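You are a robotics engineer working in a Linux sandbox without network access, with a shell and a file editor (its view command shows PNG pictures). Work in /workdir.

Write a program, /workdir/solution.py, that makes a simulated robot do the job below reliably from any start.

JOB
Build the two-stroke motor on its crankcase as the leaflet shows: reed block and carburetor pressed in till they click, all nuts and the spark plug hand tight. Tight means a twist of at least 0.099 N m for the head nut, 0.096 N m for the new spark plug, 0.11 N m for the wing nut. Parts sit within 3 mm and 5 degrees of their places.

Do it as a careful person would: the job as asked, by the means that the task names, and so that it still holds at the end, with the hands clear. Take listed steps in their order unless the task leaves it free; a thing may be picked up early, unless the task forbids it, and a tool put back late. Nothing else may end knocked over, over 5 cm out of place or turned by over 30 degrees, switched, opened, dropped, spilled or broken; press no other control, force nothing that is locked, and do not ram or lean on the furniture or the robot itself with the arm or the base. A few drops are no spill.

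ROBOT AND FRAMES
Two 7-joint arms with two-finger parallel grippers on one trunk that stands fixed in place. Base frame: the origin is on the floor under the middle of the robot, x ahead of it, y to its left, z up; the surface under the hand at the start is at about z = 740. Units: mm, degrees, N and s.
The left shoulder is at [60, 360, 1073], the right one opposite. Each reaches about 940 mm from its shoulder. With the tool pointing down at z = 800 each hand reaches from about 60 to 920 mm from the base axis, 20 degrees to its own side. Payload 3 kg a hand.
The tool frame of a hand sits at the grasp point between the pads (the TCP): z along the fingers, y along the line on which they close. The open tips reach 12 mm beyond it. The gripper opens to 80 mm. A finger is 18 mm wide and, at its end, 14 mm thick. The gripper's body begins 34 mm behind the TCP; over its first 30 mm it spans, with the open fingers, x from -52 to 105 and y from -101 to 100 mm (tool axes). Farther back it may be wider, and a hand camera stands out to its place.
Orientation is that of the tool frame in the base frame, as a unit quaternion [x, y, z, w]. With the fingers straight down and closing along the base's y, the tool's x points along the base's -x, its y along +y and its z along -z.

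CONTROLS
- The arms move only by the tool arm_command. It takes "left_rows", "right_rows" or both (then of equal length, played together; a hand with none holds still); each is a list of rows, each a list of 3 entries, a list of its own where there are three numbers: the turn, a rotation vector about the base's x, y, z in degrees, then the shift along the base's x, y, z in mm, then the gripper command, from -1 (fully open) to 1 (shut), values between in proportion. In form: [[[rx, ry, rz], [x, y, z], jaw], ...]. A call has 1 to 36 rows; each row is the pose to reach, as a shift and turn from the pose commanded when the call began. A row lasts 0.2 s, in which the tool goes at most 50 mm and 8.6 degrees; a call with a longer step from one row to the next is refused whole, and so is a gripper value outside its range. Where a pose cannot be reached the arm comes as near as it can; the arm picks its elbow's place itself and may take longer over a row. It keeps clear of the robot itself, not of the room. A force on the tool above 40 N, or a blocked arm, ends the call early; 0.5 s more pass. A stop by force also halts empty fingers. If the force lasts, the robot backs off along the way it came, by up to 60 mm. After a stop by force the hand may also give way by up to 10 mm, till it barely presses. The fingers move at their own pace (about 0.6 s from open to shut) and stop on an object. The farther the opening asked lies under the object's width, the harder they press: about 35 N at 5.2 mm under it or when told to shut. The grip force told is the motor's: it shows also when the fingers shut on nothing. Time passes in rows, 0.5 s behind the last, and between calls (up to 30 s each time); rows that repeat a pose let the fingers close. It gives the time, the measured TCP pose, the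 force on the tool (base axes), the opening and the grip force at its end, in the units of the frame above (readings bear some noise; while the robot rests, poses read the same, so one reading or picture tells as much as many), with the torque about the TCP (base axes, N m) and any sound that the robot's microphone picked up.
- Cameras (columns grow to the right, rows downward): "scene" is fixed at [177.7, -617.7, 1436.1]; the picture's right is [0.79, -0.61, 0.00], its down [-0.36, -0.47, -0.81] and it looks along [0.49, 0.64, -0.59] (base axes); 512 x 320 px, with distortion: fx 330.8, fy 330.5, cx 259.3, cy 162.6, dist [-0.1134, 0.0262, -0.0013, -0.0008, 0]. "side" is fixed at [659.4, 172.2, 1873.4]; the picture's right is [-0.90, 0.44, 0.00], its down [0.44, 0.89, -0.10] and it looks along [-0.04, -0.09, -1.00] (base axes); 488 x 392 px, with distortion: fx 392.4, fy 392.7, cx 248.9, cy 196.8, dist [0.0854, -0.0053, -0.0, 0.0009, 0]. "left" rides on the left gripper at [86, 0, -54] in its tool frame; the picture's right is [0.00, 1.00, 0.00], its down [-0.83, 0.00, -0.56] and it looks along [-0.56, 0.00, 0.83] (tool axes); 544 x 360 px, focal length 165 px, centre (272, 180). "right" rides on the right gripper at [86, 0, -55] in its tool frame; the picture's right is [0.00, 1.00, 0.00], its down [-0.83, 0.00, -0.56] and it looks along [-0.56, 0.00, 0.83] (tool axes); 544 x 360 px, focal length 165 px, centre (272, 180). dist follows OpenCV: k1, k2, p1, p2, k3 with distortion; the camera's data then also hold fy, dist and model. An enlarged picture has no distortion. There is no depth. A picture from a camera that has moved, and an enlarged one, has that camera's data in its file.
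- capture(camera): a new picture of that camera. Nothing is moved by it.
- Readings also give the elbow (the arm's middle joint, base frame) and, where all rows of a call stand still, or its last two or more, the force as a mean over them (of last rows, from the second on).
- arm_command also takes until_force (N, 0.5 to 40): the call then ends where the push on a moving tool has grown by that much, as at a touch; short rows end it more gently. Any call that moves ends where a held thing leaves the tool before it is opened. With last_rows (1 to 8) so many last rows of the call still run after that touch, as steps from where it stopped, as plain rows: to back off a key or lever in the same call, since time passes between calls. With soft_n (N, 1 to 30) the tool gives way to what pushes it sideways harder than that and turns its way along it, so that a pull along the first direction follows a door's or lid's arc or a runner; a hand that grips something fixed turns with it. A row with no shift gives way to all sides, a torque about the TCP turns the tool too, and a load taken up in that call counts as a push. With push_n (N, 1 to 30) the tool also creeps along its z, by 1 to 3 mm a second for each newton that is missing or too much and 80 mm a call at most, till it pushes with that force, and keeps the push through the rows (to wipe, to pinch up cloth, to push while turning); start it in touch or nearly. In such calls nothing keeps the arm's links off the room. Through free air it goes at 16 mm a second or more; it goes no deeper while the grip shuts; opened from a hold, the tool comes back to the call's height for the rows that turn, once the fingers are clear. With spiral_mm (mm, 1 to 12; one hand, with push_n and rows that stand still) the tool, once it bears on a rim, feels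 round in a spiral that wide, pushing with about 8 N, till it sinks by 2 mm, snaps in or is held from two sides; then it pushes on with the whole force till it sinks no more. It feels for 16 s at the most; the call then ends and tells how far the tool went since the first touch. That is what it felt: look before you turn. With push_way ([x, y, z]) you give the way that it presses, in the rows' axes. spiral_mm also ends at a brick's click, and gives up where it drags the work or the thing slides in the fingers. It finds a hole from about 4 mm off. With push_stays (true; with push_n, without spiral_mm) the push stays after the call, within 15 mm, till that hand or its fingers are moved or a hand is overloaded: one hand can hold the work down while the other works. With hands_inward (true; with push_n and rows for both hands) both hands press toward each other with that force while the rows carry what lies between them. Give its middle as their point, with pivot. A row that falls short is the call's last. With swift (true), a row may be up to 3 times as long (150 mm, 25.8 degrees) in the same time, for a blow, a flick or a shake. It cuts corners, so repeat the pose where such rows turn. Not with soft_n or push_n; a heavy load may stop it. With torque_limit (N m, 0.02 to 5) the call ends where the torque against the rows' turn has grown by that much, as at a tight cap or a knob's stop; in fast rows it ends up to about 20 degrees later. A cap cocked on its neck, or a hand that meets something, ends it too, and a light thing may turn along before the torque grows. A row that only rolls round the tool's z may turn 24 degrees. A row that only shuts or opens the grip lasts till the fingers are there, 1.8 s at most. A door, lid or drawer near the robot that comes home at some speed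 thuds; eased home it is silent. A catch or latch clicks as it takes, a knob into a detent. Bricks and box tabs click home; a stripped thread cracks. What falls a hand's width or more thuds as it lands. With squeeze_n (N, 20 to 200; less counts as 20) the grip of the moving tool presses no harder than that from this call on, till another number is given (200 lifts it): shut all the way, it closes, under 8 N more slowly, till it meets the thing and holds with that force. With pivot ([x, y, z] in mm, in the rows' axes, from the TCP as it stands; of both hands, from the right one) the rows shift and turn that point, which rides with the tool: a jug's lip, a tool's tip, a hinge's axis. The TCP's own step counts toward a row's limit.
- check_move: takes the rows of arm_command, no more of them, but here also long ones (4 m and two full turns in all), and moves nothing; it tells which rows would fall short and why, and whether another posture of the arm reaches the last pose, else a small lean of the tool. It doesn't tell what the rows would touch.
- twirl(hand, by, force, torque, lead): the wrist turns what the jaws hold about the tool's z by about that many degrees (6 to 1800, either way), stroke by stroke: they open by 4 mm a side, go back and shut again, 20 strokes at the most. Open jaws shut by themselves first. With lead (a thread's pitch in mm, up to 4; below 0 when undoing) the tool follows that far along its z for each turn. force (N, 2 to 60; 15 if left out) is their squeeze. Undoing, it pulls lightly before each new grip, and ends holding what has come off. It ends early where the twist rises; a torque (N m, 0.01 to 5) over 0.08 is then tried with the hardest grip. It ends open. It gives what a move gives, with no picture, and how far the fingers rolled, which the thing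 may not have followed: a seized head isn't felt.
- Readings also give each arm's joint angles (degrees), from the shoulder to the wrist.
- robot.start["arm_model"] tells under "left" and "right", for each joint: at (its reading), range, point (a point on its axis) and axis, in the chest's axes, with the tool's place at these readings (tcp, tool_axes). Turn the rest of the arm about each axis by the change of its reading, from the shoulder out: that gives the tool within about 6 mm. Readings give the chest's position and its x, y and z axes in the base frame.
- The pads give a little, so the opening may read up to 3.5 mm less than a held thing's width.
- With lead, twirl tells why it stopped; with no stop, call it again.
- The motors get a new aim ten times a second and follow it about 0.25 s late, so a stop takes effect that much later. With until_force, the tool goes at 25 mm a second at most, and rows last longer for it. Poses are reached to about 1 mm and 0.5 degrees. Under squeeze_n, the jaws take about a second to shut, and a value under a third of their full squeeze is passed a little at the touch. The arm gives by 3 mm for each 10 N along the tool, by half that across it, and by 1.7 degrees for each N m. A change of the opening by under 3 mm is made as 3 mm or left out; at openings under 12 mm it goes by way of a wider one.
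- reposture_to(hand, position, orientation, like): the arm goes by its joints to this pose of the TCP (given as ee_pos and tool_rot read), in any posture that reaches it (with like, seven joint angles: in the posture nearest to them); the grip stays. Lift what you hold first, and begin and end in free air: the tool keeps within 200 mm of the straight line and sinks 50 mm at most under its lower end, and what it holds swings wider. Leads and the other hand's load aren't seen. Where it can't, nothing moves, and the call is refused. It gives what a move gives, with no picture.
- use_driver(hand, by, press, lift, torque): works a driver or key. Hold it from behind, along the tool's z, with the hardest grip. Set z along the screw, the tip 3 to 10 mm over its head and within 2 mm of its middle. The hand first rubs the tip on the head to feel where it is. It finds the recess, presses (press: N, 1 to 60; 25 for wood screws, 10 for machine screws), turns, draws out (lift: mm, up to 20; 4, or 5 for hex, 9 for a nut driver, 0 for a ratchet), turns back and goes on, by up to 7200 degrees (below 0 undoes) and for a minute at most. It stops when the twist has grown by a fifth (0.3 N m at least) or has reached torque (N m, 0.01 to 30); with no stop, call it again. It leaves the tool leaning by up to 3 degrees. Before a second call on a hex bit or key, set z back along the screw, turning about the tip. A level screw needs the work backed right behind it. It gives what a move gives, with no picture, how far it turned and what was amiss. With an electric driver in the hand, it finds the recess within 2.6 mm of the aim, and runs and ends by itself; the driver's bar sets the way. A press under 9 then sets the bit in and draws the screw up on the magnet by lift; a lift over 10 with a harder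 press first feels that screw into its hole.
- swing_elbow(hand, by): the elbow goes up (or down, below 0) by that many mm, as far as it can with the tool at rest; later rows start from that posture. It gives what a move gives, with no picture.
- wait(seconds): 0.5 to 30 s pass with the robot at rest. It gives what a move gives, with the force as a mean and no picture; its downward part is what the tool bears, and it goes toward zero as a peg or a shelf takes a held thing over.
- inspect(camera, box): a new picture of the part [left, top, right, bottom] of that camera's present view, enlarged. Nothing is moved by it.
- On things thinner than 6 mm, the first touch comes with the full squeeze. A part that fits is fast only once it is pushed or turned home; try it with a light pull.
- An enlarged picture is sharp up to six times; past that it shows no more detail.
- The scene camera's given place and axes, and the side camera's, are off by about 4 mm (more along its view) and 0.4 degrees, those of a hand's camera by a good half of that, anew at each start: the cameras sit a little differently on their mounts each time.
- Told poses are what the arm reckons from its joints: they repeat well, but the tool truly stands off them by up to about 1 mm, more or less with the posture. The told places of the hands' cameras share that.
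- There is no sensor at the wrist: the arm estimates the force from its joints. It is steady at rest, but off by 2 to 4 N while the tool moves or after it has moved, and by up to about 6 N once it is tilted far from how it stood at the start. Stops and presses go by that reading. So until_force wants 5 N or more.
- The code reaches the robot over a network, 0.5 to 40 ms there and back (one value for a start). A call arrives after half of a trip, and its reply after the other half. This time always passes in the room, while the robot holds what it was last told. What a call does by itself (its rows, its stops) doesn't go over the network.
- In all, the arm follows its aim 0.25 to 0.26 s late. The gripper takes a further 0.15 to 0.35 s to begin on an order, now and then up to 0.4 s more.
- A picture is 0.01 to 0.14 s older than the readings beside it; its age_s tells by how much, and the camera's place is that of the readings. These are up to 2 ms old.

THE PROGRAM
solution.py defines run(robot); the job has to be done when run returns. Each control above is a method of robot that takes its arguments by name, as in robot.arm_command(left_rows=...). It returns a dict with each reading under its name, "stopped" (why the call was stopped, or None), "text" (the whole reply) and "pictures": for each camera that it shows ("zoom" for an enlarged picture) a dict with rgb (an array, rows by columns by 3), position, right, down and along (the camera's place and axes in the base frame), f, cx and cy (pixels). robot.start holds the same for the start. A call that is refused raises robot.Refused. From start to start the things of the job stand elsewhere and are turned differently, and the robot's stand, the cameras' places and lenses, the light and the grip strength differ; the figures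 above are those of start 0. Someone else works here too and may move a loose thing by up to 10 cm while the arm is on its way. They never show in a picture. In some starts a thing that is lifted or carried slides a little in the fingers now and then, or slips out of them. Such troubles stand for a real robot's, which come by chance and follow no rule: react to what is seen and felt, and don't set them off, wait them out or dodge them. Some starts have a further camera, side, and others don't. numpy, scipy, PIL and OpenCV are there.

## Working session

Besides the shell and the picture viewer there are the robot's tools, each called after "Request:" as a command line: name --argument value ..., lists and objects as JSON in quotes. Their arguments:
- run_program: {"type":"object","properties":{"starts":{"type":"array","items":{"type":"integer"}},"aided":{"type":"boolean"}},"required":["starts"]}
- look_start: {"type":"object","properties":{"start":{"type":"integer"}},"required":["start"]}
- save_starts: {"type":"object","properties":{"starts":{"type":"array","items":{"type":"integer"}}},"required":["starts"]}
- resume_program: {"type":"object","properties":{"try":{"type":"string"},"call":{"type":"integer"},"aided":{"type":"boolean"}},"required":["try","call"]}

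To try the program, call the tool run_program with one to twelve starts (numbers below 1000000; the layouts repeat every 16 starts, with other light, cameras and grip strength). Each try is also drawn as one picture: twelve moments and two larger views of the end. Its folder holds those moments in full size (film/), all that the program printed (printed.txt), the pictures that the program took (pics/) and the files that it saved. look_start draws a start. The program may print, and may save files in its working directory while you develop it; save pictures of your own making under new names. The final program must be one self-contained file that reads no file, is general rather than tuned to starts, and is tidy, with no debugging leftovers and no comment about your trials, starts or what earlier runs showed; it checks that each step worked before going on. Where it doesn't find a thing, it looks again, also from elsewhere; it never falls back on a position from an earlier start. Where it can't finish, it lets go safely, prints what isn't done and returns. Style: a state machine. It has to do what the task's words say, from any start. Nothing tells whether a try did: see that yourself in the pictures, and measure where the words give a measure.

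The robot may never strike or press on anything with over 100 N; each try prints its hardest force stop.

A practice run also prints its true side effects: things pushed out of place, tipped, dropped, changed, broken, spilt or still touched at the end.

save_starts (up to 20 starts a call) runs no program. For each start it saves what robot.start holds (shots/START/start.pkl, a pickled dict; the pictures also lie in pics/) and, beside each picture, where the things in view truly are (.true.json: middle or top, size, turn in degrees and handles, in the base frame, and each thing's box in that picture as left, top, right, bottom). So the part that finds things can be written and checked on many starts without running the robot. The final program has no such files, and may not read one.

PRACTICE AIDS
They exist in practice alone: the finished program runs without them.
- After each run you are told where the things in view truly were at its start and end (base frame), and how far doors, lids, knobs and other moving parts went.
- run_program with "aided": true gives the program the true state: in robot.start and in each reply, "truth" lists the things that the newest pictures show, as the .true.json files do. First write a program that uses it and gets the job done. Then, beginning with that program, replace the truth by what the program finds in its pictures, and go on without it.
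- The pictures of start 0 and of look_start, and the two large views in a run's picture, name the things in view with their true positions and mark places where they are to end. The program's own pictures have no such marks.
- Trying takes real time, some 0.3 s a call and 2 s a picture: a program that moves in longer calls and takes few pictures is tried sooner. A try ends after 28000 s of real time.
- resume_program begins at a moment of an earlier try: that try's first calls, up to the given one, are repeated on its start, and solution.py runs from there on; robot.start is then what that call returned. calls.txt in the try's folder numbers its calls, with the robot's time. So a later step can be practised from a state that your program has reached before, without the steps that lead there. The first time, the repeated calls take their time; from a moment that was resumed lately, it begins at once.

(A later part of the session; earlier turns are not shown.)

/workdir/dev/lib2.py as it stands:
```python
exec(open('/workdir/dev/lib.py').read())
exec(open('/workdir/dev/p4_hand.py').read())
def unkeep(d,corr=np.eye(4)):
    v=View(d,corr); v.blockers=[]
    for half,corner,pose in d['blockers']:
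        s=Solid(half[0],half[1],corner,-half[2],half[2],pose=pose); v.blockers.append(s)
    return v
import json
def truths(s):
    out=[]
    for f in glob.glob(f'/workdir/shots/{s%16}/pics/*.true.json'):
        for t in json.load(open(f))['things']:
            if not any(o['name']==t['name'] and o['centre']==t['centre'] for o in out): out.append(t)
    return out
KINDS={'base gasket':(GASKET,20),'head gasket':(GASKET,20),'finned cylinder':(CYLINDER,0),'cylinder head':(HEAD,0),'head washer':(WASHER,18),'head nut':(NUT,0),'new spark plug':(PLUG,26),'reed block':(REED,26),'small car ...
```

```bash
cd /workdir; cat dev/p4_hand.py dev/p5_plan.py
```

```text
# ---------------------------------------------------------------- the arms

FULL_GAP = 80.0
TIP = 12.0
WRIST_BACK, WRIST_ASIDE, FULL_STRETCH = 207.0, 88.0, 719.0
ROW_SHIFT, ROW_TURN, ROWS_PER_CALL = 45.0, 8.0, 36
MAX_ZOOM = 6.0

GRIPPER_BODY = [Solid(20, 102, 8, -95, -34), Solid(16, 16, 0, -83, -44, (-36, 0)), Solid(14, 14, 0, -78, -48, (93, 0)),
                Solid(30, 8, 0, -80, -52, (50, 0)), disc(46, -250, -90)]


def finger_solids(gap):
    return [solid for side in (-1, 1) for solid in (Solid(9, 7, 0, -8, TIP, (0, side * (gap / 2 + 7))),
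                                                    Solid(10.5, 13, 0, -34, -8, (0, side * (gap / 2 + 13))))]


def between(start, end, share):
    return nudged(start, share * pose_error(start, end))


class Hand:
    """One arm with its gripper and camera."""

    def __init__(self, robot, side):
        self.robot, self.side, self.sign = robot, side, 1 if side == "left" else -1
        self.reading = robot.start
        model = robot.start["arm_model"][side]
        chest = np.array(robot.start["chest axes"], float)
        self.shoulder = np.array(robot.start["chest position"], float) + np.array(model["point"][0]) @ chest
        self.roll_range = model["range"][-1]
        self.correction, self.offset = np.eye(4), np.zeros(3)
        self.first_view = View(robot.start["pictures"][side], self.correction)
        self.mount = inverse(self.pose) @ self.first_view.told
        self.asked_gap, self.aim = FULL_GAP, self.pose

    @property
    def pose(self):
        pose = frame(self.reading[self.side + "_ee_pos"])
        pose[:3, :3] = Rotation.from_quat(self.reading[self.side + "_tool_rot"]).as_matrix()
        return pose

    @property
    def gap(self):
        return float(self.reading[self.side + "_finger_gap"])

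    @property
    def force(self):
        return np.array(self.reading[self.side + "_wrist_force"], float)

    # What the arm can reach

    def inward(self, place, axis):
        """The direction across the tool's axis in which the wrist joint lies."""
        way = self.shoulder - place
        return unit(way - (way @ axis) * axis)

    def wrist(self, pose):
        return pose[:3, 3] - WRIST_BACK * pose[:3, 2] + WRIST_ASIDE * self.inward(pose[:3, 3], pose[:3, 2])

    def spare_reach(self, pose):
        return FULL_STRETCH - norm(self.wrist(pose) - self.shoulder)

    def roll(self, pose):
        """The angle that the last joint takes at this pose."""
        inward = self.inward(pose[:3, 3], pose[:3, 2])
        angle = self.sign * math.degrees(math.atan2(inward @ pose[:3, 1], inward @ pose[:3, 0]))
        middle = sum(self.roll_range) / 2
        return middle + wrapped(angle - middle)

    def spare_roll(self, pose):
        roll = self.roll(pose)
        return min(roll - self.roll_range[0], self.roll_range[1] - roll)

    def posed(self, place, axis, roll):
        axis = unit(np.asarray(axis, float))
        inward, pose = self.inward(place, axis), frame(place)
        pose[:3, :3] = np.column_stack([inward, np.cross(axis, inward), axis])
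        return pose @ frame(yaw=-self.sign * roll)

    def leaning(self, place, lean, roll):
        """The tool at this place with its fingers leaning away from the shoulder by so many degrees."""
        place = np.asarray(place, float)
        return self.posed(place, -UP - math.tan(math.radians(lean)) * self.inward(place, UP), roll)

    def route(self, start, end, count):
        """Poses from start to end along which the last joint stays within its range."""
        shares = np.arange(1, count + 1) / count
        first, last = self.roll(start), self.roll(end)
        if abs(last - first) < 45:
            return [between(start, end, share) for share in shares]
        blends = [(1 - share) * start + share * end for share in shares]
        return [self.posed(blend[:3, 3], blend[:3, 2], first + share * (last - first)) for blend, share in zip(blends, shares)]

    # Moving

    def send(self, control, **arguments):
        self.reading = getattr(self.robot, control)(**arguments)
        self.aim = self.pose
        return self.reading["stopped"]

    def command(self, steps, **options):
        """Plays steps, each a shift and a turn from the present aim; tells why the call stopped, if it did."""
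        jaw = float(np.clip(1 - 2 * self.asked_gap / FULL_GAP, -1, 1))
        rows = [[np.degrees(step[3:]).tolist(), step[:3].tolist(), jaw] for step in steps]
        aim = nudged(self.aim, steps[-1])
        stop = self.send("arm_command", **{self.side + "_rows": rows}, **options)
        if not stop and norm((aim - self.pose)[:3, 3]) < 2.5 and norm(turn_between(aim, self.pose)) < 1.5:
            self.aim = between(aim, self.pose, 0.25)
        return stop

    def move(self, *goals, pace=ROW_SHIFT, **options):
        """Goes through the poses at so many mm a row; tells why it stopped short, if it did."""
        poses, start = [], self.aim
        for goal in goals:
            turn = max(norm(turn_between(start, goal)), abs(self.roll(goal) - self.roll(start)))
            count = max(1, math.ceil(norm(goal[:3, 3] - start[:3, 3]) / pace), math.ceil(turn / ROW_TURN))
            while True:
                leg = self.route(start, goal, count)
                if all(norm(turn_between(a, b)) <= ROW_TURN for a, b in zip([start] + leg, leg)):
                    break
                count += 1
            poses, start = poses + leg, goal
        while poses:
            steps = [pose_error(self.aim, pose) for pose in poses[:ROWS_PER_CALL]]
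            steps = list(itertools.takewhile(lambda step: norm(step[3:]) < 3.0, steps))
            stop = self.command(steps, **options)
            if stop:
                return stop
            poses = poses[len(steps):]
        return None

    def set_gap(self, gap, **options):
        self.asked_gap = gap
        return self.command([np.zeros(6)], **options)

    # Looking

    def settle_mount(self, poses, views):
        """Parts the camera's told place into its mount on the tool and an offset that is the same at all poses."""
        rows = np.vstack([np.hstack([pose[:3, :3], np.eye(3)[:, :2]]) for pose in poses])
        apart = np.concatenate([(view.told - pose)[:3, 3] for pose, view in zip(poses, views)])
        self.mount[:3, 3], self.offset[:2] = np.split(np.linalg.lstsq(rows, apart, rcond=None)[0], [3])
        turns = Rotation.from_matrix([pose[:3, :3].T @ view.told[:3, :3] for pose, view in zip(poses, views)])
        self.mount[:3, :3] = turns.mean().as_matrix()
        for view in views:
            view.told = view.pose = shifted(view.told, -self.offset)

    def look(self, points, zoom=None):
        """An enlarged picture of the points. At a given zoom it is pieced together from as many as that takes."""
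        base = self.first_view
        local = apply(inverse(self.pose @ self.mount @ self.correction), points)
        pixels = np.clip(base.centre + 0.5 + base.focal * local[:, :2] / np.maximum(local[:, 2:], 20), 0, base.size)
        low, high = pixels.min(0), pixels.max(0)
        zoom = zoom or float(np.clip(np.min(base.size / np.maximum(high - low, 1)), 1.1, MAX_ZOOM))
        tile = base.size / zoom
        counts = np.clip(np.ceil((high - low) / tile - 0.15), 1, int(zoom)).astype(int)
        corner = np.clip((low + high - counts * tile) / 2, 0, base.size - counts * tile)
        boxes = [[corner + tile * (column, row) for column in range(counts[0])] for row in range(counts[1])]
        tiles = [[self.robot.inspect(camera=self.side, box=np.r_[box, box + tile].tolist())["pictures"]["zoom"]
                  for box in row] for row in boxes]
        view = View({**tiles[0][0], "rgb": np.vstack([np.hstack([one["rgb"] for one in row]) for row in tiles])},
                    self.correction, self.offset)
        view.tool = view.told @ inverse(self.mount)
        view.blockers = [solid.placed(view.tool) for solid in finger_solids(self.gap) + GRIPPER_BODY[:1]]
        return view


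# ---------------------------------------------------------------- planning grasps and ways

MARGINS = (2, 4, 7, 12)
LEAST_REACH, LEAST_ROLL = 7.0, 12.0


class Terrain:
    """The heights of all that stands on the bench, on a 1 mm grid, widened by each of the margins."""
    CORNER, SIZE = np.array([380, -850]), np.array([800, 1600])

    def __init__(self, solids, bench):
        points = np.vstack([solid.points(1.5) for solid in solids])
        heights = np.full(self.SIZE, bench, np.float32)
        np.maximum.at(heights, self.cells(points), points[:, 2].astype(np.float32))
        self.maps = []
        for more in np.diff((0, *MARGINS)):
            heights = cv2.dilate(heights, cv2.getStructuringElement(cv2.MORPH_ELLIPSE, (2 * more + 1, 2 * more + 1)))
            self.maps.append(heights)

    def cells(self, points):
        return tuple(np.clip(np.rint(points[:, :2] - self.CORNER).astype(int), 0, self.SIZE - 1).T)

    def headroom(self, points):
        """For each margin, how far the points are at least above the terrain."""
        cells = self.cells(points)
        return np.array([np.min(points[:, 2] - heights[cells]) for heights in self.maps])


BODY_POINTS = np.vstack([solid.points(3 if index < 4 else 12) for index, solid in enumerate(GRIPPER_BODY)])
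BODY_POINTS = BODY_POINTS[(BODY_POINTS[:, 2] > -90) | (np.hypot(*BODY_POINTS[:, :2].T) < 47)]
ARM_RING = ring(55, -50, count=12)[:, :3]


@functools.lru_cache(maxsize=None)
def finger_points(gap):
    return np.vstack([solid.points(3) for solid in finger_solids(gap)])


def headroom(hand, pose, gap, terrain):
    """For each margin, how far the hand could sink from this pose before it comes that near to anything."""
    wrist = hand.wrist(pose)
    arm = [wrist + share * (hand.shoulder - wrist) + ARM_RING for share in (0, 0.1, 0.2)]
    body = terrain.headroom(np.vstack([apply(pose, BODY_POINTS), *arm])) - MARGINS
    return np.minimum(body, terrain.headroom(apply(pose, finger_points(gap))) - 1.0)


def strain(hand, pose, gap, terrain, give=0.0):
    """How awkward a pose is, infinite where it can't be taken, and how far it has to be raised (`give` at most)."""
    reach, roll = hand.spare_reach(pose), hand.spare_roll(pose)
    if reach < LEAST_REACH or roll < LEAST_ROLL:
        return math.inf, 0.0
    room = headroom(hand, pose, gap, terrain)
    if room[0] + give < 0:
        return math.inf, 0.0
    raised = max(0.0, -room[1] if room[1] + give >= 0 else -room[0])
    tightness = np.dot(room + raised < 0, (0, 18, 6, 3))
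    return tightness + 0.3 * raised + max(0, 25 - reach) + 0.3 * max(0, 50 - roll) + 0.02 * abs(hand.roll(pose)), raised


def hold_for(tip, place, angle, pitch):
    """The tool's pose in the frame of the part that it holds."""
    lean = math.radians(pitch)
    return frame((place, 0, tip + TIP * math.cos(lean) + 9 * abs(math.sin(lean))), angle, 180 + pitch)


@functools.lru_cache(maxsize=None)
def holds_of(kind):
    """All holds in which the gripper's body keeps clear of the part, as (grip, tip, place, angle, pitch)."""
    holds = [(grip, *hold) for grip in kind.grips
             for hold in itertools.product(grip.tips, grip.places, grip.angles, range(-grip.pitch, grip.pitch + 1, 5))]
    return [hold for hold in holds
            if all(solid.distance(apply(hold_for(*hold[1:]), BODY_POINTS[::3])).min() > 3 for solid in kind.shape.solids)]


@dataclass
class Plan:
    """One hand's way to take a thing and set it down, turned by `yaw` on its seat and let go `release` above it."""
    cost: float
    hand: Hand
    thing: Thing
    grip: Grip
    hold: np.ndarray
    rock: float
    yaw: float
    release: float

    @property
    def grasp(self):
        return self.thing.pose @ self.hold @ frame(roll=self.rock)


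def plans_for(hand, thing, here, seat, there, release, period):
    """All ways in which the hand can take the thing from the terrain `here` to the seat in the terrain `there`.
    The thing may be turned on the seat by multiples of the period and let go between the heights of `release`."""

    @functools.lru_cache(maxsize=None)
    def setting_down(gap, tip, place, angle, pitch, yaw):
        pose = shifted(seat @ frame(yaw=yaw) @ hold_for(tip, place, angle, pitch), release[0] * UP)
        return strain(hand, pose, gap, there, release[1] - release[0])

    for grip, tip, place, angle, pitch in holds_of(thing.kind):
        hold = hold_for(tip, place, angle, pitch)
        awkward = max(0.8 * pitch, -2 * pitch) + 0.8 * abs(place) + 1.5 * (tip - grip.tips[0])
        cost, rock = min((strain(hand, thing.pose @ hold @ frame(roll=rock), grip.open_gap, here)[0] + 4 * abs(rock), rock)
                         for rock in np.unique(np.linspace(-grip.rock, grip.rock, 7)))
        for yaw in range(0, 360, period) if cost < math.inf else ():
            turns = (angle, pitch, yaw) if place else ((angle + yaw) % 360, pitch, 0)
            more, raised = setting_down(grip.open_gap, tip, place, *turns)
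            if more < math.inf:
                yield Plan(awkward + cost + more, hand, thing, grip, hold, rock, yaw, release[0] + raised)
```

```bash
cd /workdir; cat dev/p5b_find.py dev/x_dev.py dev/build.py dev/lg.sh dev/ed.py
```

```text
# ---------------------------------------------------------------- finding things

def lying(shape, shift, rise, turn):
    """A spread for a thing that stands level."""
    return np.array([shift, shift, rise, 0.01, 0.01, turn if shape.period else 0.01])


def has_tint(view, kind, pose):
    tint = kind.tint
    spots = apply(pose, ring(tint.radius, tint.height)[:, :3])
    spots = spots[view.frames(spots) & view.unhidden(spots)]
    if len(spots) < 4:
        return True
    red, green, blue = np.median(np.log(view.colour(spots) + 8), axis=0)
    return tint.red[0] < red - green < tint.red[1] and tint.yellow[0] < green - blue < tint.yellow[1]


def sightings(view, shape, area, height, count, yaw=0.0, span=360.0):
    """The likeliest poses of a level shape at this height within the area (its two corners), as (clarity, pose)."""
    step = max(shape.step, min(shape.radius / 12, 3.0))
    marks = [np.arange(low + 60, high + 59, 120) for low, high in zip(*area)]
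    found = [peak for x, y in itertools.product(*marks)
             for peak in peaks(view, shape, frame((x, y, height), yaw), 60 + step, step, span, min(count, 3))]
    poses = [fit([view], shape, pose, lying(shape, 4, 0.5, 8), (3, 2, 1.5))
             for _, pose in sorted(found, key=lambda peak: -peak[0])[:count]]
    return sorted(((clarity(view, shape, pose) or 0.0, pose) for pose in poses), key=lambda seen: -seen[0])


def apart(first, second):
    reach = max(first.kind.shape.radius, second.kind.shape.radius)
    return norm((first.pose - second.pose)[:2, 3]) > 0.8 * reach


def sort_out(seen, wanted, taken):
    """Of sighted things, clearest first, those that don't stand in another's place, as many of a kind as wanted."""
    chosen = []
    for _, thing in sorted(seen, key=lambda one: -one[0]):
        over = thing.pose[:3, 3] + np.outer(np.arange(2, 200, 4), UP)
        if (sum(other.kind is thing.kind for other in chosen) < wanted.count(thing.kind)
                and all(apart(thing, other) for other in chosen) and all(solid.distance(over).min() > 2 for solid in taken)):
            chosen.append(thing)
    return chosen


# ================================================================ dev hooks
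import pickle, time, sys, base64, zlib, builtins, traceback
np.set_printoptions(precision=2, suppress=True, linewidth=200)
_log = []
_n = [0]
def log(*a):
    _log.append(f'[{_n[0]}] ' + ' '.join(str(x) for x in a))
    with open('log.txt', 'a') as f: f.write(_log[-1] + '\n')
def note(*a): log('  NOTE', *[round(x, 2) if isinstance(x, float) else x for x in a])
def print(*a):
    log('PRINT', *a); builtins.print(f'[{_n[0]}]', *a)
def desc(p): return f'({p[0,3]:.2f},{p[1,3]:.2f},{p[2,3]:.2f}) y{yaw_of(p):.1f} t{tilt_of(p):.1f}'
class Proxy:
    def __init__(s, r): s.r = r; s.start = r.start; s.truth = None
    def __getattr__(s, name):
        def call(**kw):
            r = getattr(s.r, name)(**kw); _n[0] += 1
            if r.get('truth'): s.truth = r['truth']
            if name != 'inspect':
                side = 'left' if 'left_rows' in kw or kw.get('hand') == 'left' else 'right'
                opts = {k: v for k, v in kw.items() if not k.endswith('rows') and k != 'hand'}
                extra = [l for l in r['text'].split('\n') if not l.startswith(('left', 'right', 'time', 'chest'))]
                if side + '_ee_pos' in r:
                    log('   ', name[:5], side[0], len(kw.get(side + '_rows', ())), opts or '', r[side + '_ee_pos'], 'F', r[side + '_wrist_force'], 'M', r[side + '_moment'], 'gap', r[side + '_finger_gap'], r[side + '_finger_force'], 't', r['time'], ' '.join(extra)[:400])
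            return r
        return call
SHAPES = {k: v for k, v in list(globals().items()) if isinstance(v, Shape)}
KINDS = {k.name: k for k, _, _ in STEPS}
def sname(shape): return next((k for k, v in SHAPES.items() if v is shape), '?')
def keep(v): return dict(rgb=v.rgb.astype(np.uint8), pose=v.pose, f=v.focal, centre=v.centre, blockers=[(s.half, s.corner, s.pose) for s in v.blockers])
_fit = fit
_k = [0]
def show(views, shape, pose, out, who):
    cl = [round(clarity(v, shape, out) or 0, 2) for v in views]
    _k[0] += 1
    log('  fit', _k[0], who, sname(shape), desc(out), 'moved', np.r_[(out - pose)[:3, 3], turn_between(pose, out)], cl)
    v = views[-1]
    if v.size[0] <= 1100:
        im = np.ascontiguousarray(v.rgb[:, :, ::-1].astype(np.uint8))
        e, _ = v.seen(shape, out)
        for q in v.outline(e)[1]: cv2.circle(im, tuple(np.round(q * 16).astype(int)), 14, (0, 255, 0), -1, cv2.LINE_AA, 4)
        cv2.imwrite(f'f{_k[0]:03d}_{_n[0]}_{who[:6]}.jpg', im)
def fit(views, shape, pose, spread, *a, **kw):
    out = _fit(views, shape, pose, spread, *a, **kw)
    who = sys._getframe(1).f_code.co_name
    if who not in ('sightings', '<listcomp>', 'track', '<genexpr>'): show(views, shape, pose, out, who)
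    return out
_track = track
def track(view, shape, poses, *a, **kw):
    out = _track(view, shape, poses, *a, **kw)
    show([view], shape, poses[0], out[0], sys._getframe(1).f_code.co_name)
    return out
QUIET = False
_look = Hand.look
def look(self, *a, **kw):
    v = _look(self, *a, **kw)
    with open('views.pkl', 'ab') as f:
        d = keep(v); d['jpg'] = cv2.imencode('.jpg', d.pop('rgb')[:, :, ::-1], [1, 97, cv2.IMWRITE_JPEG_SAMPLING_FACTOR, cv2.IMWRITE_JPEG_SAMPLING_FACTOR_444])[1].tobytes(); pickle.dump((_n[0], self.side, v.tool, self.gap, d), f)
    return v
Hand.look = look
def dump(b):
    th = lambda L: [(t.kind.name, t.pose) for t in L]
    d = dict(n=_n[0], engine=[b.engine[h] for h in b.hands], fixtures={sname(s): p for s, p in b.fixtures.items()}, loose=th(b.loose), fitted=th(b.fitted), surveys=b.surveys,
             hands=[(h.correction, h.asked_gap, h.offset, h.mount) for h in b.hands])
    pickle.dump(d, open(f'state_{_n[0]}.pkl', 'wb'))
def restore(robot, d):
    first = pickle.loads(zlib.decompress(base64.b64decode(FIRST)))
    for s in ('left', 'right'): first['pictures'][s]['rgb'] = np.zeros((360, 544, 3), np.uint8)
    now = robot.start; robot.start = first
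    b = Builder(robot); _n[0] = d['n']
    now = robot.r.wait(seconds=0.5); _n[0] += 1
    for h, e, c in zip(b.hands, d['engine'], d['hands']): h.reading = now; h.aim = h.pose; h.correction, h.asked_gap, h.offset, h.mount = c; b.engine[h] = e
    b.fixtures = {SHAPES[k]: p for k, p in d['fixtures'].items()}
    b.loose = [Thing(KINDS[k], p) for k, p in d['loose']]; b.fitted = [Thing(KINDS[k], p) for k, p in d['fitted']]; b.surveys = d['surveys']
    return b
def _wrap(name):
    f = getattr(Builder, name)
    def g(self):
        if name == 'choose':
            dump(self)
            if len(self.fitted) >= STOP_AT: return None
        t = time.time()
        log(name.upper(), (self.step[0].name if len(self.fitted) < len(STEPS) else ''), len(self.fitted))
        r = f(self)
        if name == 'choose' and self.plan:
            p = self.plan; log('  plan', p.hand.side, round(p.cost), desc(p.thing.pose), 'hold', desc(p.hold @ frame(pitch=180)), 'rock', p.rock, 'yaw', p.yaw, 'rel', round(p.release, 1), 'spot', self.spot is not None and desc(self.spot))
        if name == 'survey': log('  found', len(self.loose), [(t.kind.name, t.pose[:2, 3].round()) for t in self.loose] if len(self.loose) != len(STEPS) - len(self.fitted) else '')
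        return r
    g.__name__ = name
    setattr(Builder, name, g)
for _name in STATES.split(): _wrap(_name)
_run = run
def run(robot):
    robot = Proxy(robot); t = time.time()
    try:
        if STATE is None:
            d = {k: v for k, v in robot.start.items() if k not in ('pictures', 'truth')}
            d['pictures'] = {s: {k: v for k, v in robot.start['pictures'][s].items() if k != 'rgb'} for s in ('left', 'right')}
            pickle.dump(d, open('first.pkl', 'wb'))
            _run(robot)
        else:
            open('first.pkl', 'wb').write(zlib.decompress(base64.b64decode(FIRST)))
            b = restore(robot, pickle.loads(zlib.decompress(base64.b64decode(STATE))))
            Builder.__init__ = lambda self, r: self.__dict__.update(b.__dict__)
            Builder.find_crankcase = EXPERIMENT if 'EXPERIMENT' in globals() else lambda self: self.choose
            _run(robot)
    except Exception:
        print(traceback.format_exc()[-900:])
    log('END', round(time.time() - t))
import sys, glob, base64, zlib, re
# build.py final | dev [stop_at] [state.pkl] [experiment.py]
parts=['p1_geo','p2_view','p3_shapes','p3b_parts','p4_hand','p5_plan','p5b_find','p6_job']
src=''.join(open(f'/workdir/dev/{p}.py').read() for p in parts)
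if sys.argv[1]!='final':
    stop=int(sys.argv[2]) if len(sys.argv)>2 else 99
    job=open('/workdir/dev/p6_job.py').read()
    states=sorted(set(re.findall(r'(?:return|else|state =) self\.(\w+)(?=\s*(?:$|if ))',job,re.M))&set(re.findall(r'def (\w+)\(self\)',job))-{'step'})
    src+=f'\nSTOP_AT={stop}\nSTATES={" ".join(states)!r}\n'
    enc=lambda f:base64.b64encode(zlib.compress(open(f,'rb').read())).decode()
    if len(sys.argv)>3:
        src+=f'STATE={enc(sys.argv[3])!r}\nFIRST={enc(sys.argv[3].rsplit("/",1)[0]+"/first.pkl")!r}\n'
    else: src+='STATE=None\n'
    src+=open('/workdir/dev/x_dev.py').read()
    if len(sys.argv)>4: src+=open(sys.argv[4]).read()
open('/workdir/solution.py','w').write(src); compile(src,'s','exec'); print(len(src.split('\n')),'lines')
#!/bin/bash
# lg.sh run [from] [to] [all]
awk -v a=${2:-0} -v b=${3:-99999} -v all=${4:-0} '{n=substr($1,2)+0; if(n>=a&&n<=b&&(all||$0!~/arm_c/||$0~/stopped|heard/)) print}' runs/$1/log.txt | grep -v -E '^\[[0-9]+\] (APPROACH|GRIP|CARRY|INSERT|RELEASE|VERIFY|FIND|CALIB)' | sed -E 's/ +/ /g; s/; the commanded pose is now the measured one//; s/(\[ |\[)/[/g' | cut -c1-${W:-230}
def sub(p,a,b):
    p='/workdir/dev/'+p+'.py'; s=open(p).read(); assert s.count(a)==1,(p,a,s.count(a)); open(p,'w').write(s.replace(a,b))
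def cut(p,a,b,new):
    """replace from the start of a up to (not including) b"""
    p='/workdir/dev/'+p+'.py'; s=open(p).read(); assert s.count(a)==1,(p,a,s.count(a)); i=s.index(a); j=s.index(b,i+1) if b else len(s); open(p,'w').write(s[:i]+new+s[j:])
```

```bash
cd /workdir; cat dev/p6_job.py
```

```text
# ---------------------------------------------------------------- the job

HOVER = 75.0
CALIBRATION_POSES = ((0, 0), (0, 75), (30, 0), (0, -75), (0, -150), (35, -160))
SURVEY_SHIFTS = ((0, 0), (-60, 90), (70, -90), (40, 130))
ENGINE_BOX = [(x, y, z) for x, z in ((-50, 0), (135, 0), (-32, 95), (32, 95)) for y in (-38, 38)]
MAX_SETBACKS = 6


class Stuck(Exception):
    """The job can't go on."""


def around(shape, pose, border):
    points = apply(pose, shape.edges[:, :3])
    return np.vstack([points + border * way for way in np.vstack([np.eye(3), -np.eye(3)])[[0, 1, 3, 4]]])


class Builder:
    """The state machine: each state is a method that does one stage and returns the state that follows."""

    def __init__(self, robot):
        self.hands = [Hand(robot, side) for side in ("left", "right")]
        self.engine = {}
        self.fixtures = {}
        self.loose, self.fitted = [], []
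        self.plan = self.spot = self.views = self.held = None
        self.setbacks = self.surveys = 0

    def run(self):
        state = self.find_crankcase
        while state is not None:
            state = state()

    # What is known

    @property
    def step(self):
        return STEPS[len(self.fitted)]

    def bench(self, hand):
        return self.engine[hand][2, 3] - DECK_HEIGHT

    def built(self, hand):
        """The solids of the parts that are on the motor."""
        return [solid for thing in self.fitted for solid in thing.kind.shape.placed(self.engine[hand] @ thing.pose)]

    def terrain(self, hand, without=None):
        solids = CRANKCASE.placed(self.engine[hand]) + self.built(hand)
        solids += [solid for shape, pose in self.fixtures.items() for solid in shape.placed(pose)]
        solids += [solid for thing in self.loose if thing is not without for solid in thing.solids]
        return Terrain(solids, self.bench(hand))

    def seat(self, hand):
        """Where the present step's part belongs."""
        _, place, guide = self.step
        seat = frame(place)
        for thing in self.fitted:
            if thing.kind is guide:
                seat[:2, 3] = thing.pose[:2, 3]
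        return self.engine[hand] @ seat

    def setback(self, why):
        self.setbacks += 1
        print(f"{self.step[0].name}: {why}")
        if self.setbacks > MAX_SETBACKS:
            raise Stuck(why)

    # Getting about

    def travel(self, hand, goal, load=None):
        """Goes up, across and down to the goal, or as near above it as is safe."""
        for other in self.hands:
            rest = other.leaning(other.shoulder + (330, -other.sign * 30, 40), 0, 0)
            if other is not hand and norm((other.pose - rest)[:3, 3]) > 20:
                self.cross(other, rest)
        return self.cross(hand, goal, load)

    def cross(self, hand, goal, load=None):
        terrain, start = self.terrain(hand, self.plan.thing if load is not None else None), hand.pose

        def room(pose):
            below = math.inf if load is None else terrain.headroom(apply(pose, load))[-1]
            return min(below, headroom(hand, pose, FULL_GAP, terrain)[-1])

        def lifted(pose, height):
            pose = shifted(pose, (height - pose[2, 3]) * UP)
            while hand.spare_reach(pose) < 4:
                pose = shifted(pose, 3 * hand.inward(pose[:3, 3], UP))
            return pose

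        goal = shifted(goal, max(0.0, 3 - room(goal)) * UP)
        height = max(start[2, 3], goal[2, 3])
        level = hand.route(lifted(start, height), lifted(goal, height), 40)
        height += max(0.0, 15 - min(map(room, level)))
        return hand.move(lifted(start, height), lifted(goal, height), goal)

    def motor(self):
        """The crankcase and what is on it as one shape."""
        edges = [moved_edges(thing.kind.shape.edges, thing.pose) for thing in self.fitted if thing.kind.finish != "screw"]
        return Shape([CRANKCASE.edges, *edges],
                     CRANKCASE.solids + [solid for thing in self.fitted for solid in thing.solids], 360, 2.0, 0.1)

    def register(self, hand, views):
        """Brings the hand's idea of the crankcase's place up to date."""
        spread = np.array([0.1, 0.1, 0.05, 0.01, 0.01, 0.05])
        self.engine[hand] = fit(views, self.motor(), self.engine[hand], spread, (4, 3, 2, 1.5))

    # The states

    def find_crankcase(self):
        area = ((560, -360), (920, 360))
        bench = 740.0
        clear, pose = max((seen for hand in self.hands
                           for seen in sightings(hand.first_view, CRANKCASE, area, bench + DECK_HEIGHT, 2, -90, 120)),
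                          key=lambda seen: seen[0])
        self.engine = {hand: pose for hand in self.hands}
        area = (pose[:2, 3] + (80, -120), pose[:2, 3] + (320, 360))
        self.fixtures[LEAFLET] = max((seen for hand in self.hands
                                      for seen in sightings(hand.first_view, LEAFLET, area, bench, 2, -90, 50)),
                                     key=lambda seen: seen[0])[1]
        return self.calibrate_cameras

    def calibrate_cameras(self):
        for hand in self.hands:
            poses, views = [], []
            for lean, roll in CALIBRATION_POSES:
                pose = hand.leaning(apply(self.engine[hand], (30, 0, 30)), lean, roll) @ frame((0, 0, -125))
                while hand.spare_reach(pose) < 15:
                    pose = shifted(pose, 10 * hand.inward(pose[:3, 3], UP))
                self.travel(hand, pose)
                poses.append(hand.pose)
                views.append(hand.look(apply(self.engine[hand], ENGINE_BOX)))
            hand.settle_mount(poses, views)
            _, pose = peaks(views[0], CRANKCASE, self.engine[hand], 14, 2, 12)[0]
            hand.correction, self.engine[hand] = calibrate(views, CRANKCASE, pose)
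        return self.survey

    def survey(self):
        wanted = [kind for kind, _, _ in STEPS[len(self.fitted):]]
        shift = SURVEY_SHIFTS[self.surveys % len(SURVEY_SHIFTS)]
        self.surveys += 1
        seen, supports = [], {shape: [] for shape in (BOARD, RACK) if shape not in self.fixtures}
        for hand in self.hands[::-1]:
            hand.asked_gap = FULL_GAP
            middle = self.engine[hand][:3, 3] + (5, hand.sign * 250, -DECK_HEIGHT)
            eye = middle + (shift[0] - 90, hand.sign * shift[1], 380)
            pose = frame(pitch=187)
            self.travel(hand, shifted(pose, eye - (pose @ hand.mount)[:3, 3]))
            view = hand.look(middle + [(x, y, 0) for x in (-235, 210) for y in (-235, 235)], 4)
            area = (middle[:2] - 240, middle[:2] + 240)
            for shape in supports:
                supports[shape] += sightings(view, shape, area, middle[2], 3)
            for kind in dict.fromkeys(wanted):
                found = sightings(view, kind.shape, area, middle[2] + kind.rest, wanted.count(kind) + 5)
                seen += [(clear, Thing(kind, pose)) for clear, pose in found if clear > kind.clear and has_tint(view, kind, pose)]
        for shape, found in supports.items():
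            clear, pose = max(found, key=lambda one: one[0])
            if clear > 0.5:
                self.fixtures[shape] = pose
        self.loose = sort_out(seen, wanted, CRANKCASE.placed(self.engine[self.hands[0]]) + LEAFLET.placed(self.fixtures[LEAFLET]))
        return self.choose

    def choose(self):
        if len(self.fitted) == len(STEPS):
            return self.finish
        kind = self.step[0]
        things = [thing for thing in self.loose if thing.kind is kind]
        if not things:
            self.setback("not found")
            return self.survey
        terrains = {thing: self.terrain(self.hands[0], thing) for thing in things}
        rise = kind.entry if kind.finish == "screw" else 0.0
        period = kind.shape.period if kind.shape.period > 60 else 15
        self.spot = None
        plans = [plan for hand in self.hands for thing, terrain in terrains.items()
                 for plan in plans_for(hand, thing, terrain, shifted(self.seat(hand), rise * UP), terrain, kind.release, period)]
        if not plans:
            self.spot = self.free_spot(kind)
            plans = [plan for hand in self.hands for thing, terrain in terrains.items()
                     for plan in plans_for(hand, thing, terrain, self.spot, terrain, (0, 0), 15)]
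        if not plans:
            raise Stuck("out of reach")
        self.plan = min(plans, key=lambda plan: plan.cost)
        return self.approach

    def free_spot(self, kind):
        """A bare place on the bench that both hands reach easily."""
        hand = self.hands[0]
        terrain, engine = self.terrain(hand), self.engine[hand]
        patch = square(8, kind.shape.radius + 35) + (self.bench(hand) + 1) * UP
        spots = [np.array([engine[0, 3] - back, y, 0]) for back in range(110, 201, 15) for y in range(-400, 401, 20)]
        spots = [spot for spot in spots if terrain.headroom(spot + patch)[-1] > 0]
        if not spots:
            raise Stuck("no room to set it down")
        spot = min(spots, key=lambda spot: max(norm((spot - hand.shoulder)[:2]) for hand in self.hands))
        return frame(spot + (self.bench(hand) - kind.shape.hull[:, 2].min()) * UP, yaw_of(engine))

    def approach(self):
        plan = self.plan
        hand, thing, shape = plan.hand, plan.thing, plan.thing.kind.shape
        hand.asked_gap = FULL_GAP
        self.travel(hand, shifted(plan.grasp, HOVER * UP))
        view = hand.look(around(shape, thing.pose, 10))
        _, pose = peaks(view, shape, thing.pose, 10, 0.6 * shape.step, 24)[0]
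        pose = fit([view], shape, pose, lying(shape, 3, 0.05, 8))
        if (clarity(view, shape, pose) or 0) < 0.8 * thing.kind.clear:
            self.setback("not where it was")
            return self.survey
        thing.pose = pose
        return self.grip

    def grip(self):
        plan = self.plan
        hand, thing, shape = plan.hand, plan.thing, plan.thing.kind.shape
        hand.set_gap(plan.grip.open_gap)
        stop = hand.move(shifted(plan.grasp, 35 * UP), pace=20) or hand.move(plan.grasp, pace=4, until_force=10)
        if stop:
            hand.move(shifted(hand.pose, HOVER * UP), pace=20)
            self.setback("the fingers met something: " + stop)
            return self.survey
        for tries_left in (1, 0):
            view = hand.look(around(shape, thing.pose, 4))
            thing.pose, clear = track(view, shape, [thing.pose], square(0.4 * shape.step, 3), 0.4 * shape.step,
                                      lying(shape, 3, 2, 3), np.eye(4))
            off = (plan.grasp - view.tool)[:3, 3] * (1, 1, 0)
            if norm(off) < 0.9 or not tries_left:
                break
            hand.move(shifted(hand.aim, off), until_force=8)
        self.held = inverse(view.tool) @ thing.pose
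        note("before", self.held[:3, 3], "plan", inverse(plan.hold)[:3, 3])
        hand.set_gap(0, squeeze_n=plan.grip.squeeze)
        if not -4 < hand.gap - plan.grip.width < 2 + 0.4 * abs(plan.rock):
            hand.set_gap(plan.grip.open_gap)
            hand.move(shifted(hand.pose, HOVER * UP), pace=20)
            self.held = None
            self.setback("the grip missed it")
            return self.survey
        self.held[1, 3] = (frame(roll=-plan.rock) @ inverse(plan.hold))[1, 3]
        hand.move(shifted(hand.pose, 25 * UP), pace=6)
        if self.holding():
            self.study_hold()
        return self.carry

    def holding(self):
        return self.plan.hand.gap > self.plan.grip.width - 4

    def study_hold(self):
        """Looks where the part now lies in the fingers; tells how clearly it was seen."""
        plan = self.plan
        shape = plan.thing.kind.shape
        view = plan.hand.look(around(shape, plan.hand.pose @ self.held, 5))
        step, small = 0.5 * shape.step, shape.radius < 10
        turn = min(6.0, math.degrees(2.5 * step / shape.radius))
        poses = [view.tool @ frame(pitch=turn * pitch, roll=turn * roll) @ self.held
                 for pitch in (0, -1, 1, -2, 2, -3, 3) for roll in (0, -1, 1)]
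        shifts = grid(step, (0, 0) if small else (-4, 4), (-2.5, 2.5), (-3, 12))
        spread = np.array([0.1 if small else 1.0, 1, 3, 2, 2, 1.5 if shape.period else 0.01])
        pose, clear = track(view, shape, poses, shifts, step, spread, view.tool)
        held = inverse(view.tool) @ pose
        note("held", held[:3, 3], "slid", (held - self.held)[:3, 3], turn_between(self.held, held), clear)
        self.held = held
        return clear

    def target(self, height):
        """The tool's pose that holds the part so high over where it is to go."""
        plan = self.plan
        seat = self.seat(plan.hand) if self.spot is None else self.spot
        wanted = seat @ frame(height * UP, plan.yaw)
        if plan.thing.kind.shape.period <= 60:
            wanted = frame(wanted[:3, 3], yaw_of(wanted @ plan.hold @ self.held))
        return wanted @ inverse(self.held)

    def carry(self):
        plan = self.plan
        hand, kind = plan.hand, plan.thing.kind
        entry = kind.entry if self.spot is None else 0.0
        if self.holding():
            self.travel(hand, self.target(entry + 35), apply(self.held, kind.shape.hull))
        if not self.holding():
            return self.lost
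        self.study_hold()
        return self.insert if self.spot is None else self.set_down

    def lost(self):
        self.loose.remove(self.plan.thing)
        self.held = None
        raise Stuck("it slipped out")

    def set_down(self):
        plan = self.plan
        hand = plan.hand
        hand.move(self.target(8), pace=15)
        hand.move(self.target(-2), pace=1, until_force=6)
        plan.thing.pose = hand.pose @ self.held
        plan.thing.pose = frame((*plan.thing.pose[:2, 3], self.spot[2, 3]), yaw_of(plan.thing.pose))
        hand.set_gap(plan.grip.open_gap)
        self.held = None
        hand.move(shifted(hand.pose, 40 * UP), pace=15)
        return self.choose

    def engine_view(self, hand):
        top = self.seat(hand)[:3, 3] + self.step[0].entry * UP
        view = hand.look(top + grid(45, (-45, 45), (-45, 45), (0, 0)) - 12 * UP)
        if self.held is not None:
            view.blockers += self.plan.thing.kind.shape.placed(view.tool @ self.held, 1.5)
        return view

    def height(self):
        """How far the held part is above its seat."""
        return (self.plan.hand.pose @ self.held - self.seat(self.plan.hand))[2, 3]

    def lowest(self):
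        """How far down toward its seat the hand may take the part."""
        plan = self.plan
        room = headroom(plan.hand, self.target(0), plan.grip.open_gap, self.terrain(plan.hand, plan.thing))
        return max(plan.thing.kind.release[0] + (inverse(plan.hold) - self.held)[2, 3] * bool(plan.thing.kind.release[0]), -room[0] + 1, 0)

    def insert(self):
        plan = self.plan
        hand, kind = plan.hand, plan.thing.kind
        self.register(hand, [self.engine_view(hand)])
        hand.move(self.target(kind.entry + 8), pace=12)
        if not self.holding():
            return self.lost
        self.study_hold()
        hand.move(self.target(kind.entry + 3), pace=3)
        plan.release = self.lowest()
        bottom = plan.release if plan.release else -2.0
        entered = max(kind.entry - 6, bottom)
        stop = hand.move(self.target(entered), pace=0.8, until_force=6)
        note("first down to", self.height(), stop is not None)
        if stop and self.height() > kind.entry - 1.8:
            hand.command([np.zeros(6)] * 2, push_n=9, spiral_mm=4, push_way=(-UP).tolist())
            note("spiral to", self.height(), (hand.pose - self.target(0))[:2, 3])
            if self.height() > kind.entry - 1.8:
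                raise Stuck("sticks")
        if kind.finish == "screw":
            return self.screw if kind is not SPARK_PLUG else self.regrip
        if self.height() > bottom + 1:
            hand.move(shifted(hand.aim, (bottom - self.height()) * UP), pace=2, until_force=10)
        note("down to", self.height(), "of", plan.release)
        if kind.finish == "press":
            return self.press
        if self.height() > plan.release + 2:
            raise Stuck("sticks")
        return self.release

    def regrip(self):
        plan = self.plan
        hand, kind, height = plan.hand, plan.thing.kind, self.height()
        hand.set_gap(plan.grip.open_gap)
        self.held = None
        hand.move(shifted(hand.aim, 45 * UP), pace=10)
        top = shifted(self.seat(hand), height * UP)
        plan.hand = hand = max(self.hands, key=lambda hand: hand.spare_reach(top @ hold_for(14, 0, 0, 0)))
        hand.asked_gap = 28
        plan.hold = hold_for(14, 0, 0, 0)
        goal = hand.leaning((shifted(self.seat(hand), height * UP) @ plan.hold)[:3, 3], 0, 0)
        self.travel(hand, shifted(goal, 55 * UP))
        self.register(hand, [self.engine_view(hand)])
        pose = shifted(self.seat(hand), height * UP)
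        view = hand.look(around(kind.shape, pose, 8))
        view.blockers += self.motor().placed(self.engine[hand])
        pose, clear = track(view, kind.shape, [turned(pose, yaw) for yaw in (0, 15, 30, 45)], square(0.8, 2), 0.8, np.array([0.1, 0.1, 2, 3, 3, 10]), np.eye(4))
        goal = hand.leaning((shifted(self.seat(hand), height * UP) @ plan.hold)[:3, 3], 0, 0)
        hand.move(goal, pace=4, until_force=8)
        self.held = inverse(hand.pose) @ shifted(self.seat(hand), height * UP)
        return self.screw

    def screw(self):
        hand = self.plan.hand
        for _ in range(8):
            stop = hand.send("twirl", hand=hand.side, by=1800, force=15, torque=0.16, lead=1.0)
            note("screwed to", self.height())
            if stop:
                break
        if "torque" not in str(stop):
            raise Stuck(stop)
        return self.release

    def press(self):
        hand = self.plan.hand
        hand.move(shifted(hand.aim, -14 * UP), pace=0.7, until_force=30)
        note("pressed to", self.height())
        return self.release

    def release(self):
        plan = self.plan
        hand = plan.hand
        hand.set_gap(plan.grip.open_gap)
        self.held = None
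        rise = max(0.0, plan.thing.kind.entry - plan.release)
        hand.move(shifted(hand.pose, rise * UP), pace=8)
        hand.move(shifted(hand.pose, 35 * UP), pace=20)
        return self.verify

    def verify(self):
        plan = self.plan
        hand, kind = plan.hand, plan.thing.kind
        hand.set_gap(FULL_GAP)
        seat = self.seat(hand) @ frame(yaw=plan.yaw)
        view = hand.look(around(kind.shape, seat, 8))
        view.blockers += CRANKCASE.placed(self.engine[hand]) + self.built(hand)
        poses = [turned(seat, yaw) for yaw in (yaw_steps(kind.shape, 0.5) if kind.finish == "screw" else [0])]
        found, clear = track(view, kind.shape, poses, grid(0.7, (0, 0), (0, 0), (-4, 8)), 0.7, np.array([0.1, 0.1, 3, 0.5, 0.5, 30 if kind.finish == "screw" else 1]), np.eye(4))
        note("verify", (inverse(seat) @ found)[:3, 3], turn_between(seat, found), clear)
        self.loose.remove(plan.thing)
        self.fitted.append(Thing(kind, inverse(self.engine[hand]) @ seat))
        self.setbacks = 0
        return self.choose

    def finish(self):
        return None


def run(robot):
    try:
        Builder(robot).run()
    except Stuck as why:
        print("Not done:", why)
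```

```bash
cd /workdir; ls runs/015_start0 | grep -v '^f' | tr '\n' ' '; echo; n=$(grep -n 'CHOOSE spark' runs/015_start0/log.txt | head -1 | sed -E 's/.*\[([0-9]+)\].*/\1/'); echo $n; W=260 dev/lg.sh 015_start0 $n 9999 1
```

```text
calls.txt log.txt pics printed.txt solution.py state_110.pkl state_132.pkl state_153.pkl state_174.pkl state_195.pkl state_216.pkl state_242.pkl state_266.pkl state_284.pkl state_309.pkl state_336.pkl state_43.pkl state_65.pkl state_88.pkl views.pkl 
336
[336] fit 91 verify NUT (715.11,53.47,901.97) y0.5 t0.4 moved [0.05 -0.05 -0.03 0.38 0.01 28.17] [0.65]
[336] NOTE verify [0.05 -0.05 -0.03] [0.37 0.1 0.48] 0.65
[336] CHOOSE spark plug 12
[336] plan right 55 (929.08,-164.07,765.02) y-15.0 t0.0 hold (0.00,0.00,38.98) y-165.0 t40.0 rock 0.0 yaw 45 rel 0.0 spot False
[337] arm_c r 20 [929.3, -164.2, 879.5] F [-0.1, -2.7, -0.2] M [-0.01, 0.16, 0.2] gap 79.7 0.0 t 1128.2 
[338] fit 92 approach PLUG (928.81,-163.91,765.02) y-16.6 t0.0 moved [0.63 0.17 -0. 0. 0. -1.64] [0.63]
[339] arm_c r 1 [929.2, -164.2, 879.5] F [-0.2, -2.5, 0.0] M [0.02, 0.15, 0.15] gap 26.9 0.1 t 1129.7 
[340] arm_c r 3 [928.9, -164.0, 839.7] F [0.5, -1.5, 0.9] M [-0.12, -0.03, 0.02] gap 26.9 0.1 t 1130.8 
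[341] arm_c r 9 {'until_force': 10} [928.6, -163.8, 803.8] F [-0.6, -2.1, 0.3] M [0.02, 0.04, 0.15] gap 26.9 0.0 t 1133.2 
[342] fit 93 grip PLUG (928.74,-163.60,764.69) y-16.6 t0.0 moved [-0.07 0.31 -0.33 0. 0. -0.02] [0.65]
[342] NOTE before [-24.55 0.11 30.21] plan [-25.05 0. 29.86]
[343] arm_c r 1 {'squeeze_n': 200.0} [928.6, -163.5, 804.4] F [0.0, -1.9, 2.0] M [-0.1, 0.24, 0.23] gap 9.3 34.8 t 1134.4 
[344] arm_c r 5 [929.1, -163.8, 829.5] F [-0.6, -1.5, -1.2] M [-0.12, 0.13, -0.11] gap 9.3 34.9 t 1136.0 
[345] fit 94 study_hold PLUG (921.30,-162.27,799.73) y-17.2 t16.0 moved [-7.98 1.08 9.53 0.94 15.91 -0.07] [0.21]
[345] NOTE held [-24.56 -0.85 17.76] slid [-0.01 -0.85 -12.45] [0.35 -15.93 0.36] 0.21
[346] arm_c r 13 [733.5, 80.5, 977.5] F [-0.5, -2.6, -0.1] M [-0.03, 0.23, 0.21] gap 9.3 35.2 t 1139.5 
[347] fit 95 study_hold PLUG (737.83,78.97,944.20) y-45.6 t13.3 moved [3.76 -1.81 -2.78 -6.09 -11.79 0.48] [0.34]
[347] NOTE held [-24.53 -1.24 22.76] slid [0.02 -0.39 5. ] [0.65 13.26 0.47] 0.34
[348] fit 96 register ? (735.07,80.55,819.00) y-90.0 t0.0 moved [-0.01 0.04 -0. 0. 0. -0.01] [0.64]
[349] arm_c r 3 [736.9, 79.1, 953.3] F [-1.3, -2.3, 0.4] M [-0.04, 0.0, 0.33] gap 9.3 34.8 t 1141.0 
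[350] fit 97 study_hold PLUG (727.69,82.10,926.89) y-45.9 t13.0 moved [-6.98 0.89 7.08 3.15 12.64 -0.46] [0.42]
[350] NOTE held [-24.55 1.62 13.19] slid [-0.02 2.86 -9.57] [-2.75 -12.53 -2.28] 0.42
[351] arm_c r 4 [736.8, 81.0, 951.1] F [-6.0, -2.6, 14.3] M [-0.06, 0.3, 0.05] gap 9.3 35.1 t 1142.5 
[352] arm_c r 22 {'until_force': 6} [738.1, 80.1, 951.0] F [-1.9, -1.3, 2.5] M [-0.17, 0.17, 0.19] gap 9.3 35.1 t 1144.3 stopped in row 6 (right hand): the force on the tool changed by as much as was asked; the commanded pose now lies on the row's line, as far
[352] NOTE first down to 21.25 True
[353] arm_c r 2 {'push_n': 9, 'spiral_mm': 4, 'push_way': [-0.0, -0.0, -1.0]} [732.1, 84.5, 928.2] F [0.1, -3.5, 2.6] M [0.04, -0.01, 0.46] gap 9.3 34.8 t 1162.2 the right tool went since the first touch: [-6.3, 4.0, -22.8] stopped in row 2 (right hand): it sa
[353] NOTE spiral to -1.7 [-5.96 5.04]
[353] REGRIP spark plug 12
[354] arm_c r 1 [732.0, 84.4, 928.0] F [0.1, -3.2, 0.9] M [0.16, 0.13, 0.4] gap 26.2 0.0 t 1163.3 
[355] arm_c r 5 [731.9, 84.2, 972.7] F [-1.6, -2.3, 0.7] M [-0.08, 0.05, 0.29] gap 26.2 0.1 t 1164.9 
[356] arm_c r 27 [389.8, -329.4, 1113.0] F [0.6, -2.1, 0.1] M [0.06, 0.1, -0.02] gap 26.2 0.0 t 1170.9 
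[357] arm_c l 14 [735.2, 80.0, 982.5] F [-1.0, -1.0, 0.6] M [0.16, -0.21, -0.18] gap 27.8 0.0 t 1174.5 
[358] fit 98 register ? (735.44,80.49,819.90) y-90.2 t0.1 moved [0.04 0.09 -0.01 0. 0. 0.02] [0.66]
[359] fit 99 regrip PLUG (735.26,80.45,903.10) y-121.4 t3.6 moved [-0.02 -0.08 1.89 -3.28 -1.43 -31.21] [0.11]
[360] arm_c l 14 {'until_force': 8} [735.2, 80.2, 927.7] F [-0.7, -1.2, 2.9] M [0.11, 0.08, -0.1] gap 27.8 0.0 t 1178.2 
[360] SCREW spark plug 12
[361] twirl l 0 {'by': 1800, 'force': 15, 'torque': 0.16, 'lead': 1.0} [734.8, 80.0, 927.3] F [-0.7, -0.9, 2.1] M [0.11, -0.03, -0.19] gap 0.0 25.0 t 1181.4 fingers rolled: 0.0 strokes: 0 stopped: the jaws are shut, and hold nothing
[361] NOTE screwed to -2.1
[361] PRINT Not done: the jaws are shut, and hold nothing
[361] END 1465
```

```bash
cd /workdir; for r in 5 9; do tail -4 runs/015_start$r/log.txt | cut -c1-200; ls runs/015_start$r | grep state | tr '\n' ' '; echo; done; cat dev/t8.py; cat dev/lib3.py
```

```text
[231]   NOTE verify [0.02 0.03 0.66] [-0.03  0.31  0.  ] 0.74
[231] CHOOSE head nut 8
[231] PRINT Not done: out of reach
[231] END 541
state_116.pkl state_141.pkl state_166.pkl state_187.pkl state_210.pkl state_231.pkl state_43.pkl state_68.pkl state_92.pkl 
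[220]   NOTE verify [-0.2   0.01 -0.06] [ 0.25 -0.    0.  ] 0.7
[220] CHOOSE head nut 8
[220] PRINT Not done: out of reach
[220] END 436
state_112.pkl state_134.pkl state_155.pkl state_176.pkl state_199.pkl state_220.pkl state_43.pkl state_65.pkl state_90.pkl 
exec(open('/workdir/dev/lib3.py').read())
KN={k.name:k for k,_,_ in STEPS}
for s in map(int,sys.argv[1:]):
    d=pickle.load(open(f'/workdir/dev/lay{s}.pkl','rb')); H=hands(s); E=d['E']; t=time.time()
    loose=[Thing(KN[n],p) for n,p in d['T']]; fitted=[]
    fix=CRANKCASE.placed(E)+LEAFLET.placed(d['L'])+BOARD.placed(d['B'])+RACK.placed(d['R'])
    o=[]
    for kind,at,guide in STEPS:
        seat=E@frame(at); sol=fix+[q for th in loose+fitted for q in th.solids]
        if kind.finish=='screw': seat=shifted(seat,kind.entry*UP)
        P=[]
        for th in loose:
            if th.kind is kind:
                here=Terrain(fix+[q for o_ in loose+fitted if o_ is not th for q in o_.solids],E[2,3]-80)
                P+=[p for h in H for p in plans_for(h,th,here,seat,here,kind.release,kind.shape.period if kind.shape.period>60 else 15)]
        if P:
            p=min(P,key=lambda p:p.cost); th=p.thing
            o.append(f"{kind.name.split()[-1][:4]}:{p.hand.side[0]}{p.cost:.0f}"+(f"/p{tilt_of(p.hold@frame(pitch=180)):.0f}" if tilt_of(p.hold@frame(pitch=180))>1 else '')+(f"/r{p.rock:.0f}" if p.rock else '')+(f"/x{p.hold[0,3]:.0f}" if p.hold[0,3] else '')+(f"/d{p.release:.0f}" if p.release>kind.release[0] else ''))
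        else:
            th=min((q for q in loose if q.kind is kind),key=lambda q:-q.pose[1,3]); o.append(kind.name.split()[-1][:4].upper()+'!')
        loose.remove(th); fitted.append(Thing(kind,E@frame(at)))
    print(s,round(time.time()-t),*o)
import sys, types
sys.path.insert(0,'/workdir/dev')
exec(open('/workdir/dev/lib2.py').read())
for f in ('p3b_parts','p5_plan','p5b_find'): exec(open(f'/workdir/dev/{f}.py').read())
def hands(s):
    r=types.SimpleNamespace(start=pickle.load(open(f'/workdir/shots/{s%16}/start.pkl','rb')))
    return [Hand(r,h) for h in('left','right')]
def load_views(run):
    f=open(f'{run}/views.pkl','rb'); L={}
    while True:
        try: n,side,pose,gap,d=pickle.load(f)
        except EOFError: break
        L[n]=(side,pose,gap,d)
    return L
def mkview(d,run=None):
    if 'jpg' in d: rgb=cv2.imdecode(np.frombuffer(d['jpg'],np.uint8),1)[:,:,::-1]
    else:
        best=min(glob.glob(run+'/pics/*zoom.json'),key=lambda f:(lambda j:norm(np.array(j['position'])-d['pose'][:3,3])+abs(j['f']-d['f'])+abs(j['cx']-.5-d['centre'][0]))(json.load(open(f))))
        rgb=cv2.imread(best[:-4]+'png')[:,:,::-1]
    P=d['pose']; v=unkeep(dict(rgb=rgb,position=P[:3,3],right=P[:3,0],down=P[:3,1],along=P[:3,2],f=d['f'],cx=d['centre'][0]+.5,cy=d['centre'][1]+.5,blockers=d['blockers']))
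    return v
import re
def fits(run):
    out=[]
    for l in open(f'{run}/log.txt'):
        m=re.match(r'\[(\d+)\]\s+fit (\d+) (\w+) (\w+) \(([^)]*)\) y(\S+) t(\S+)',l)
        if m: out.append((int(m[1]),m[3],m[4],frame([float(x) for x in m[5].split(',')],float(m[6]))))
    return out
```

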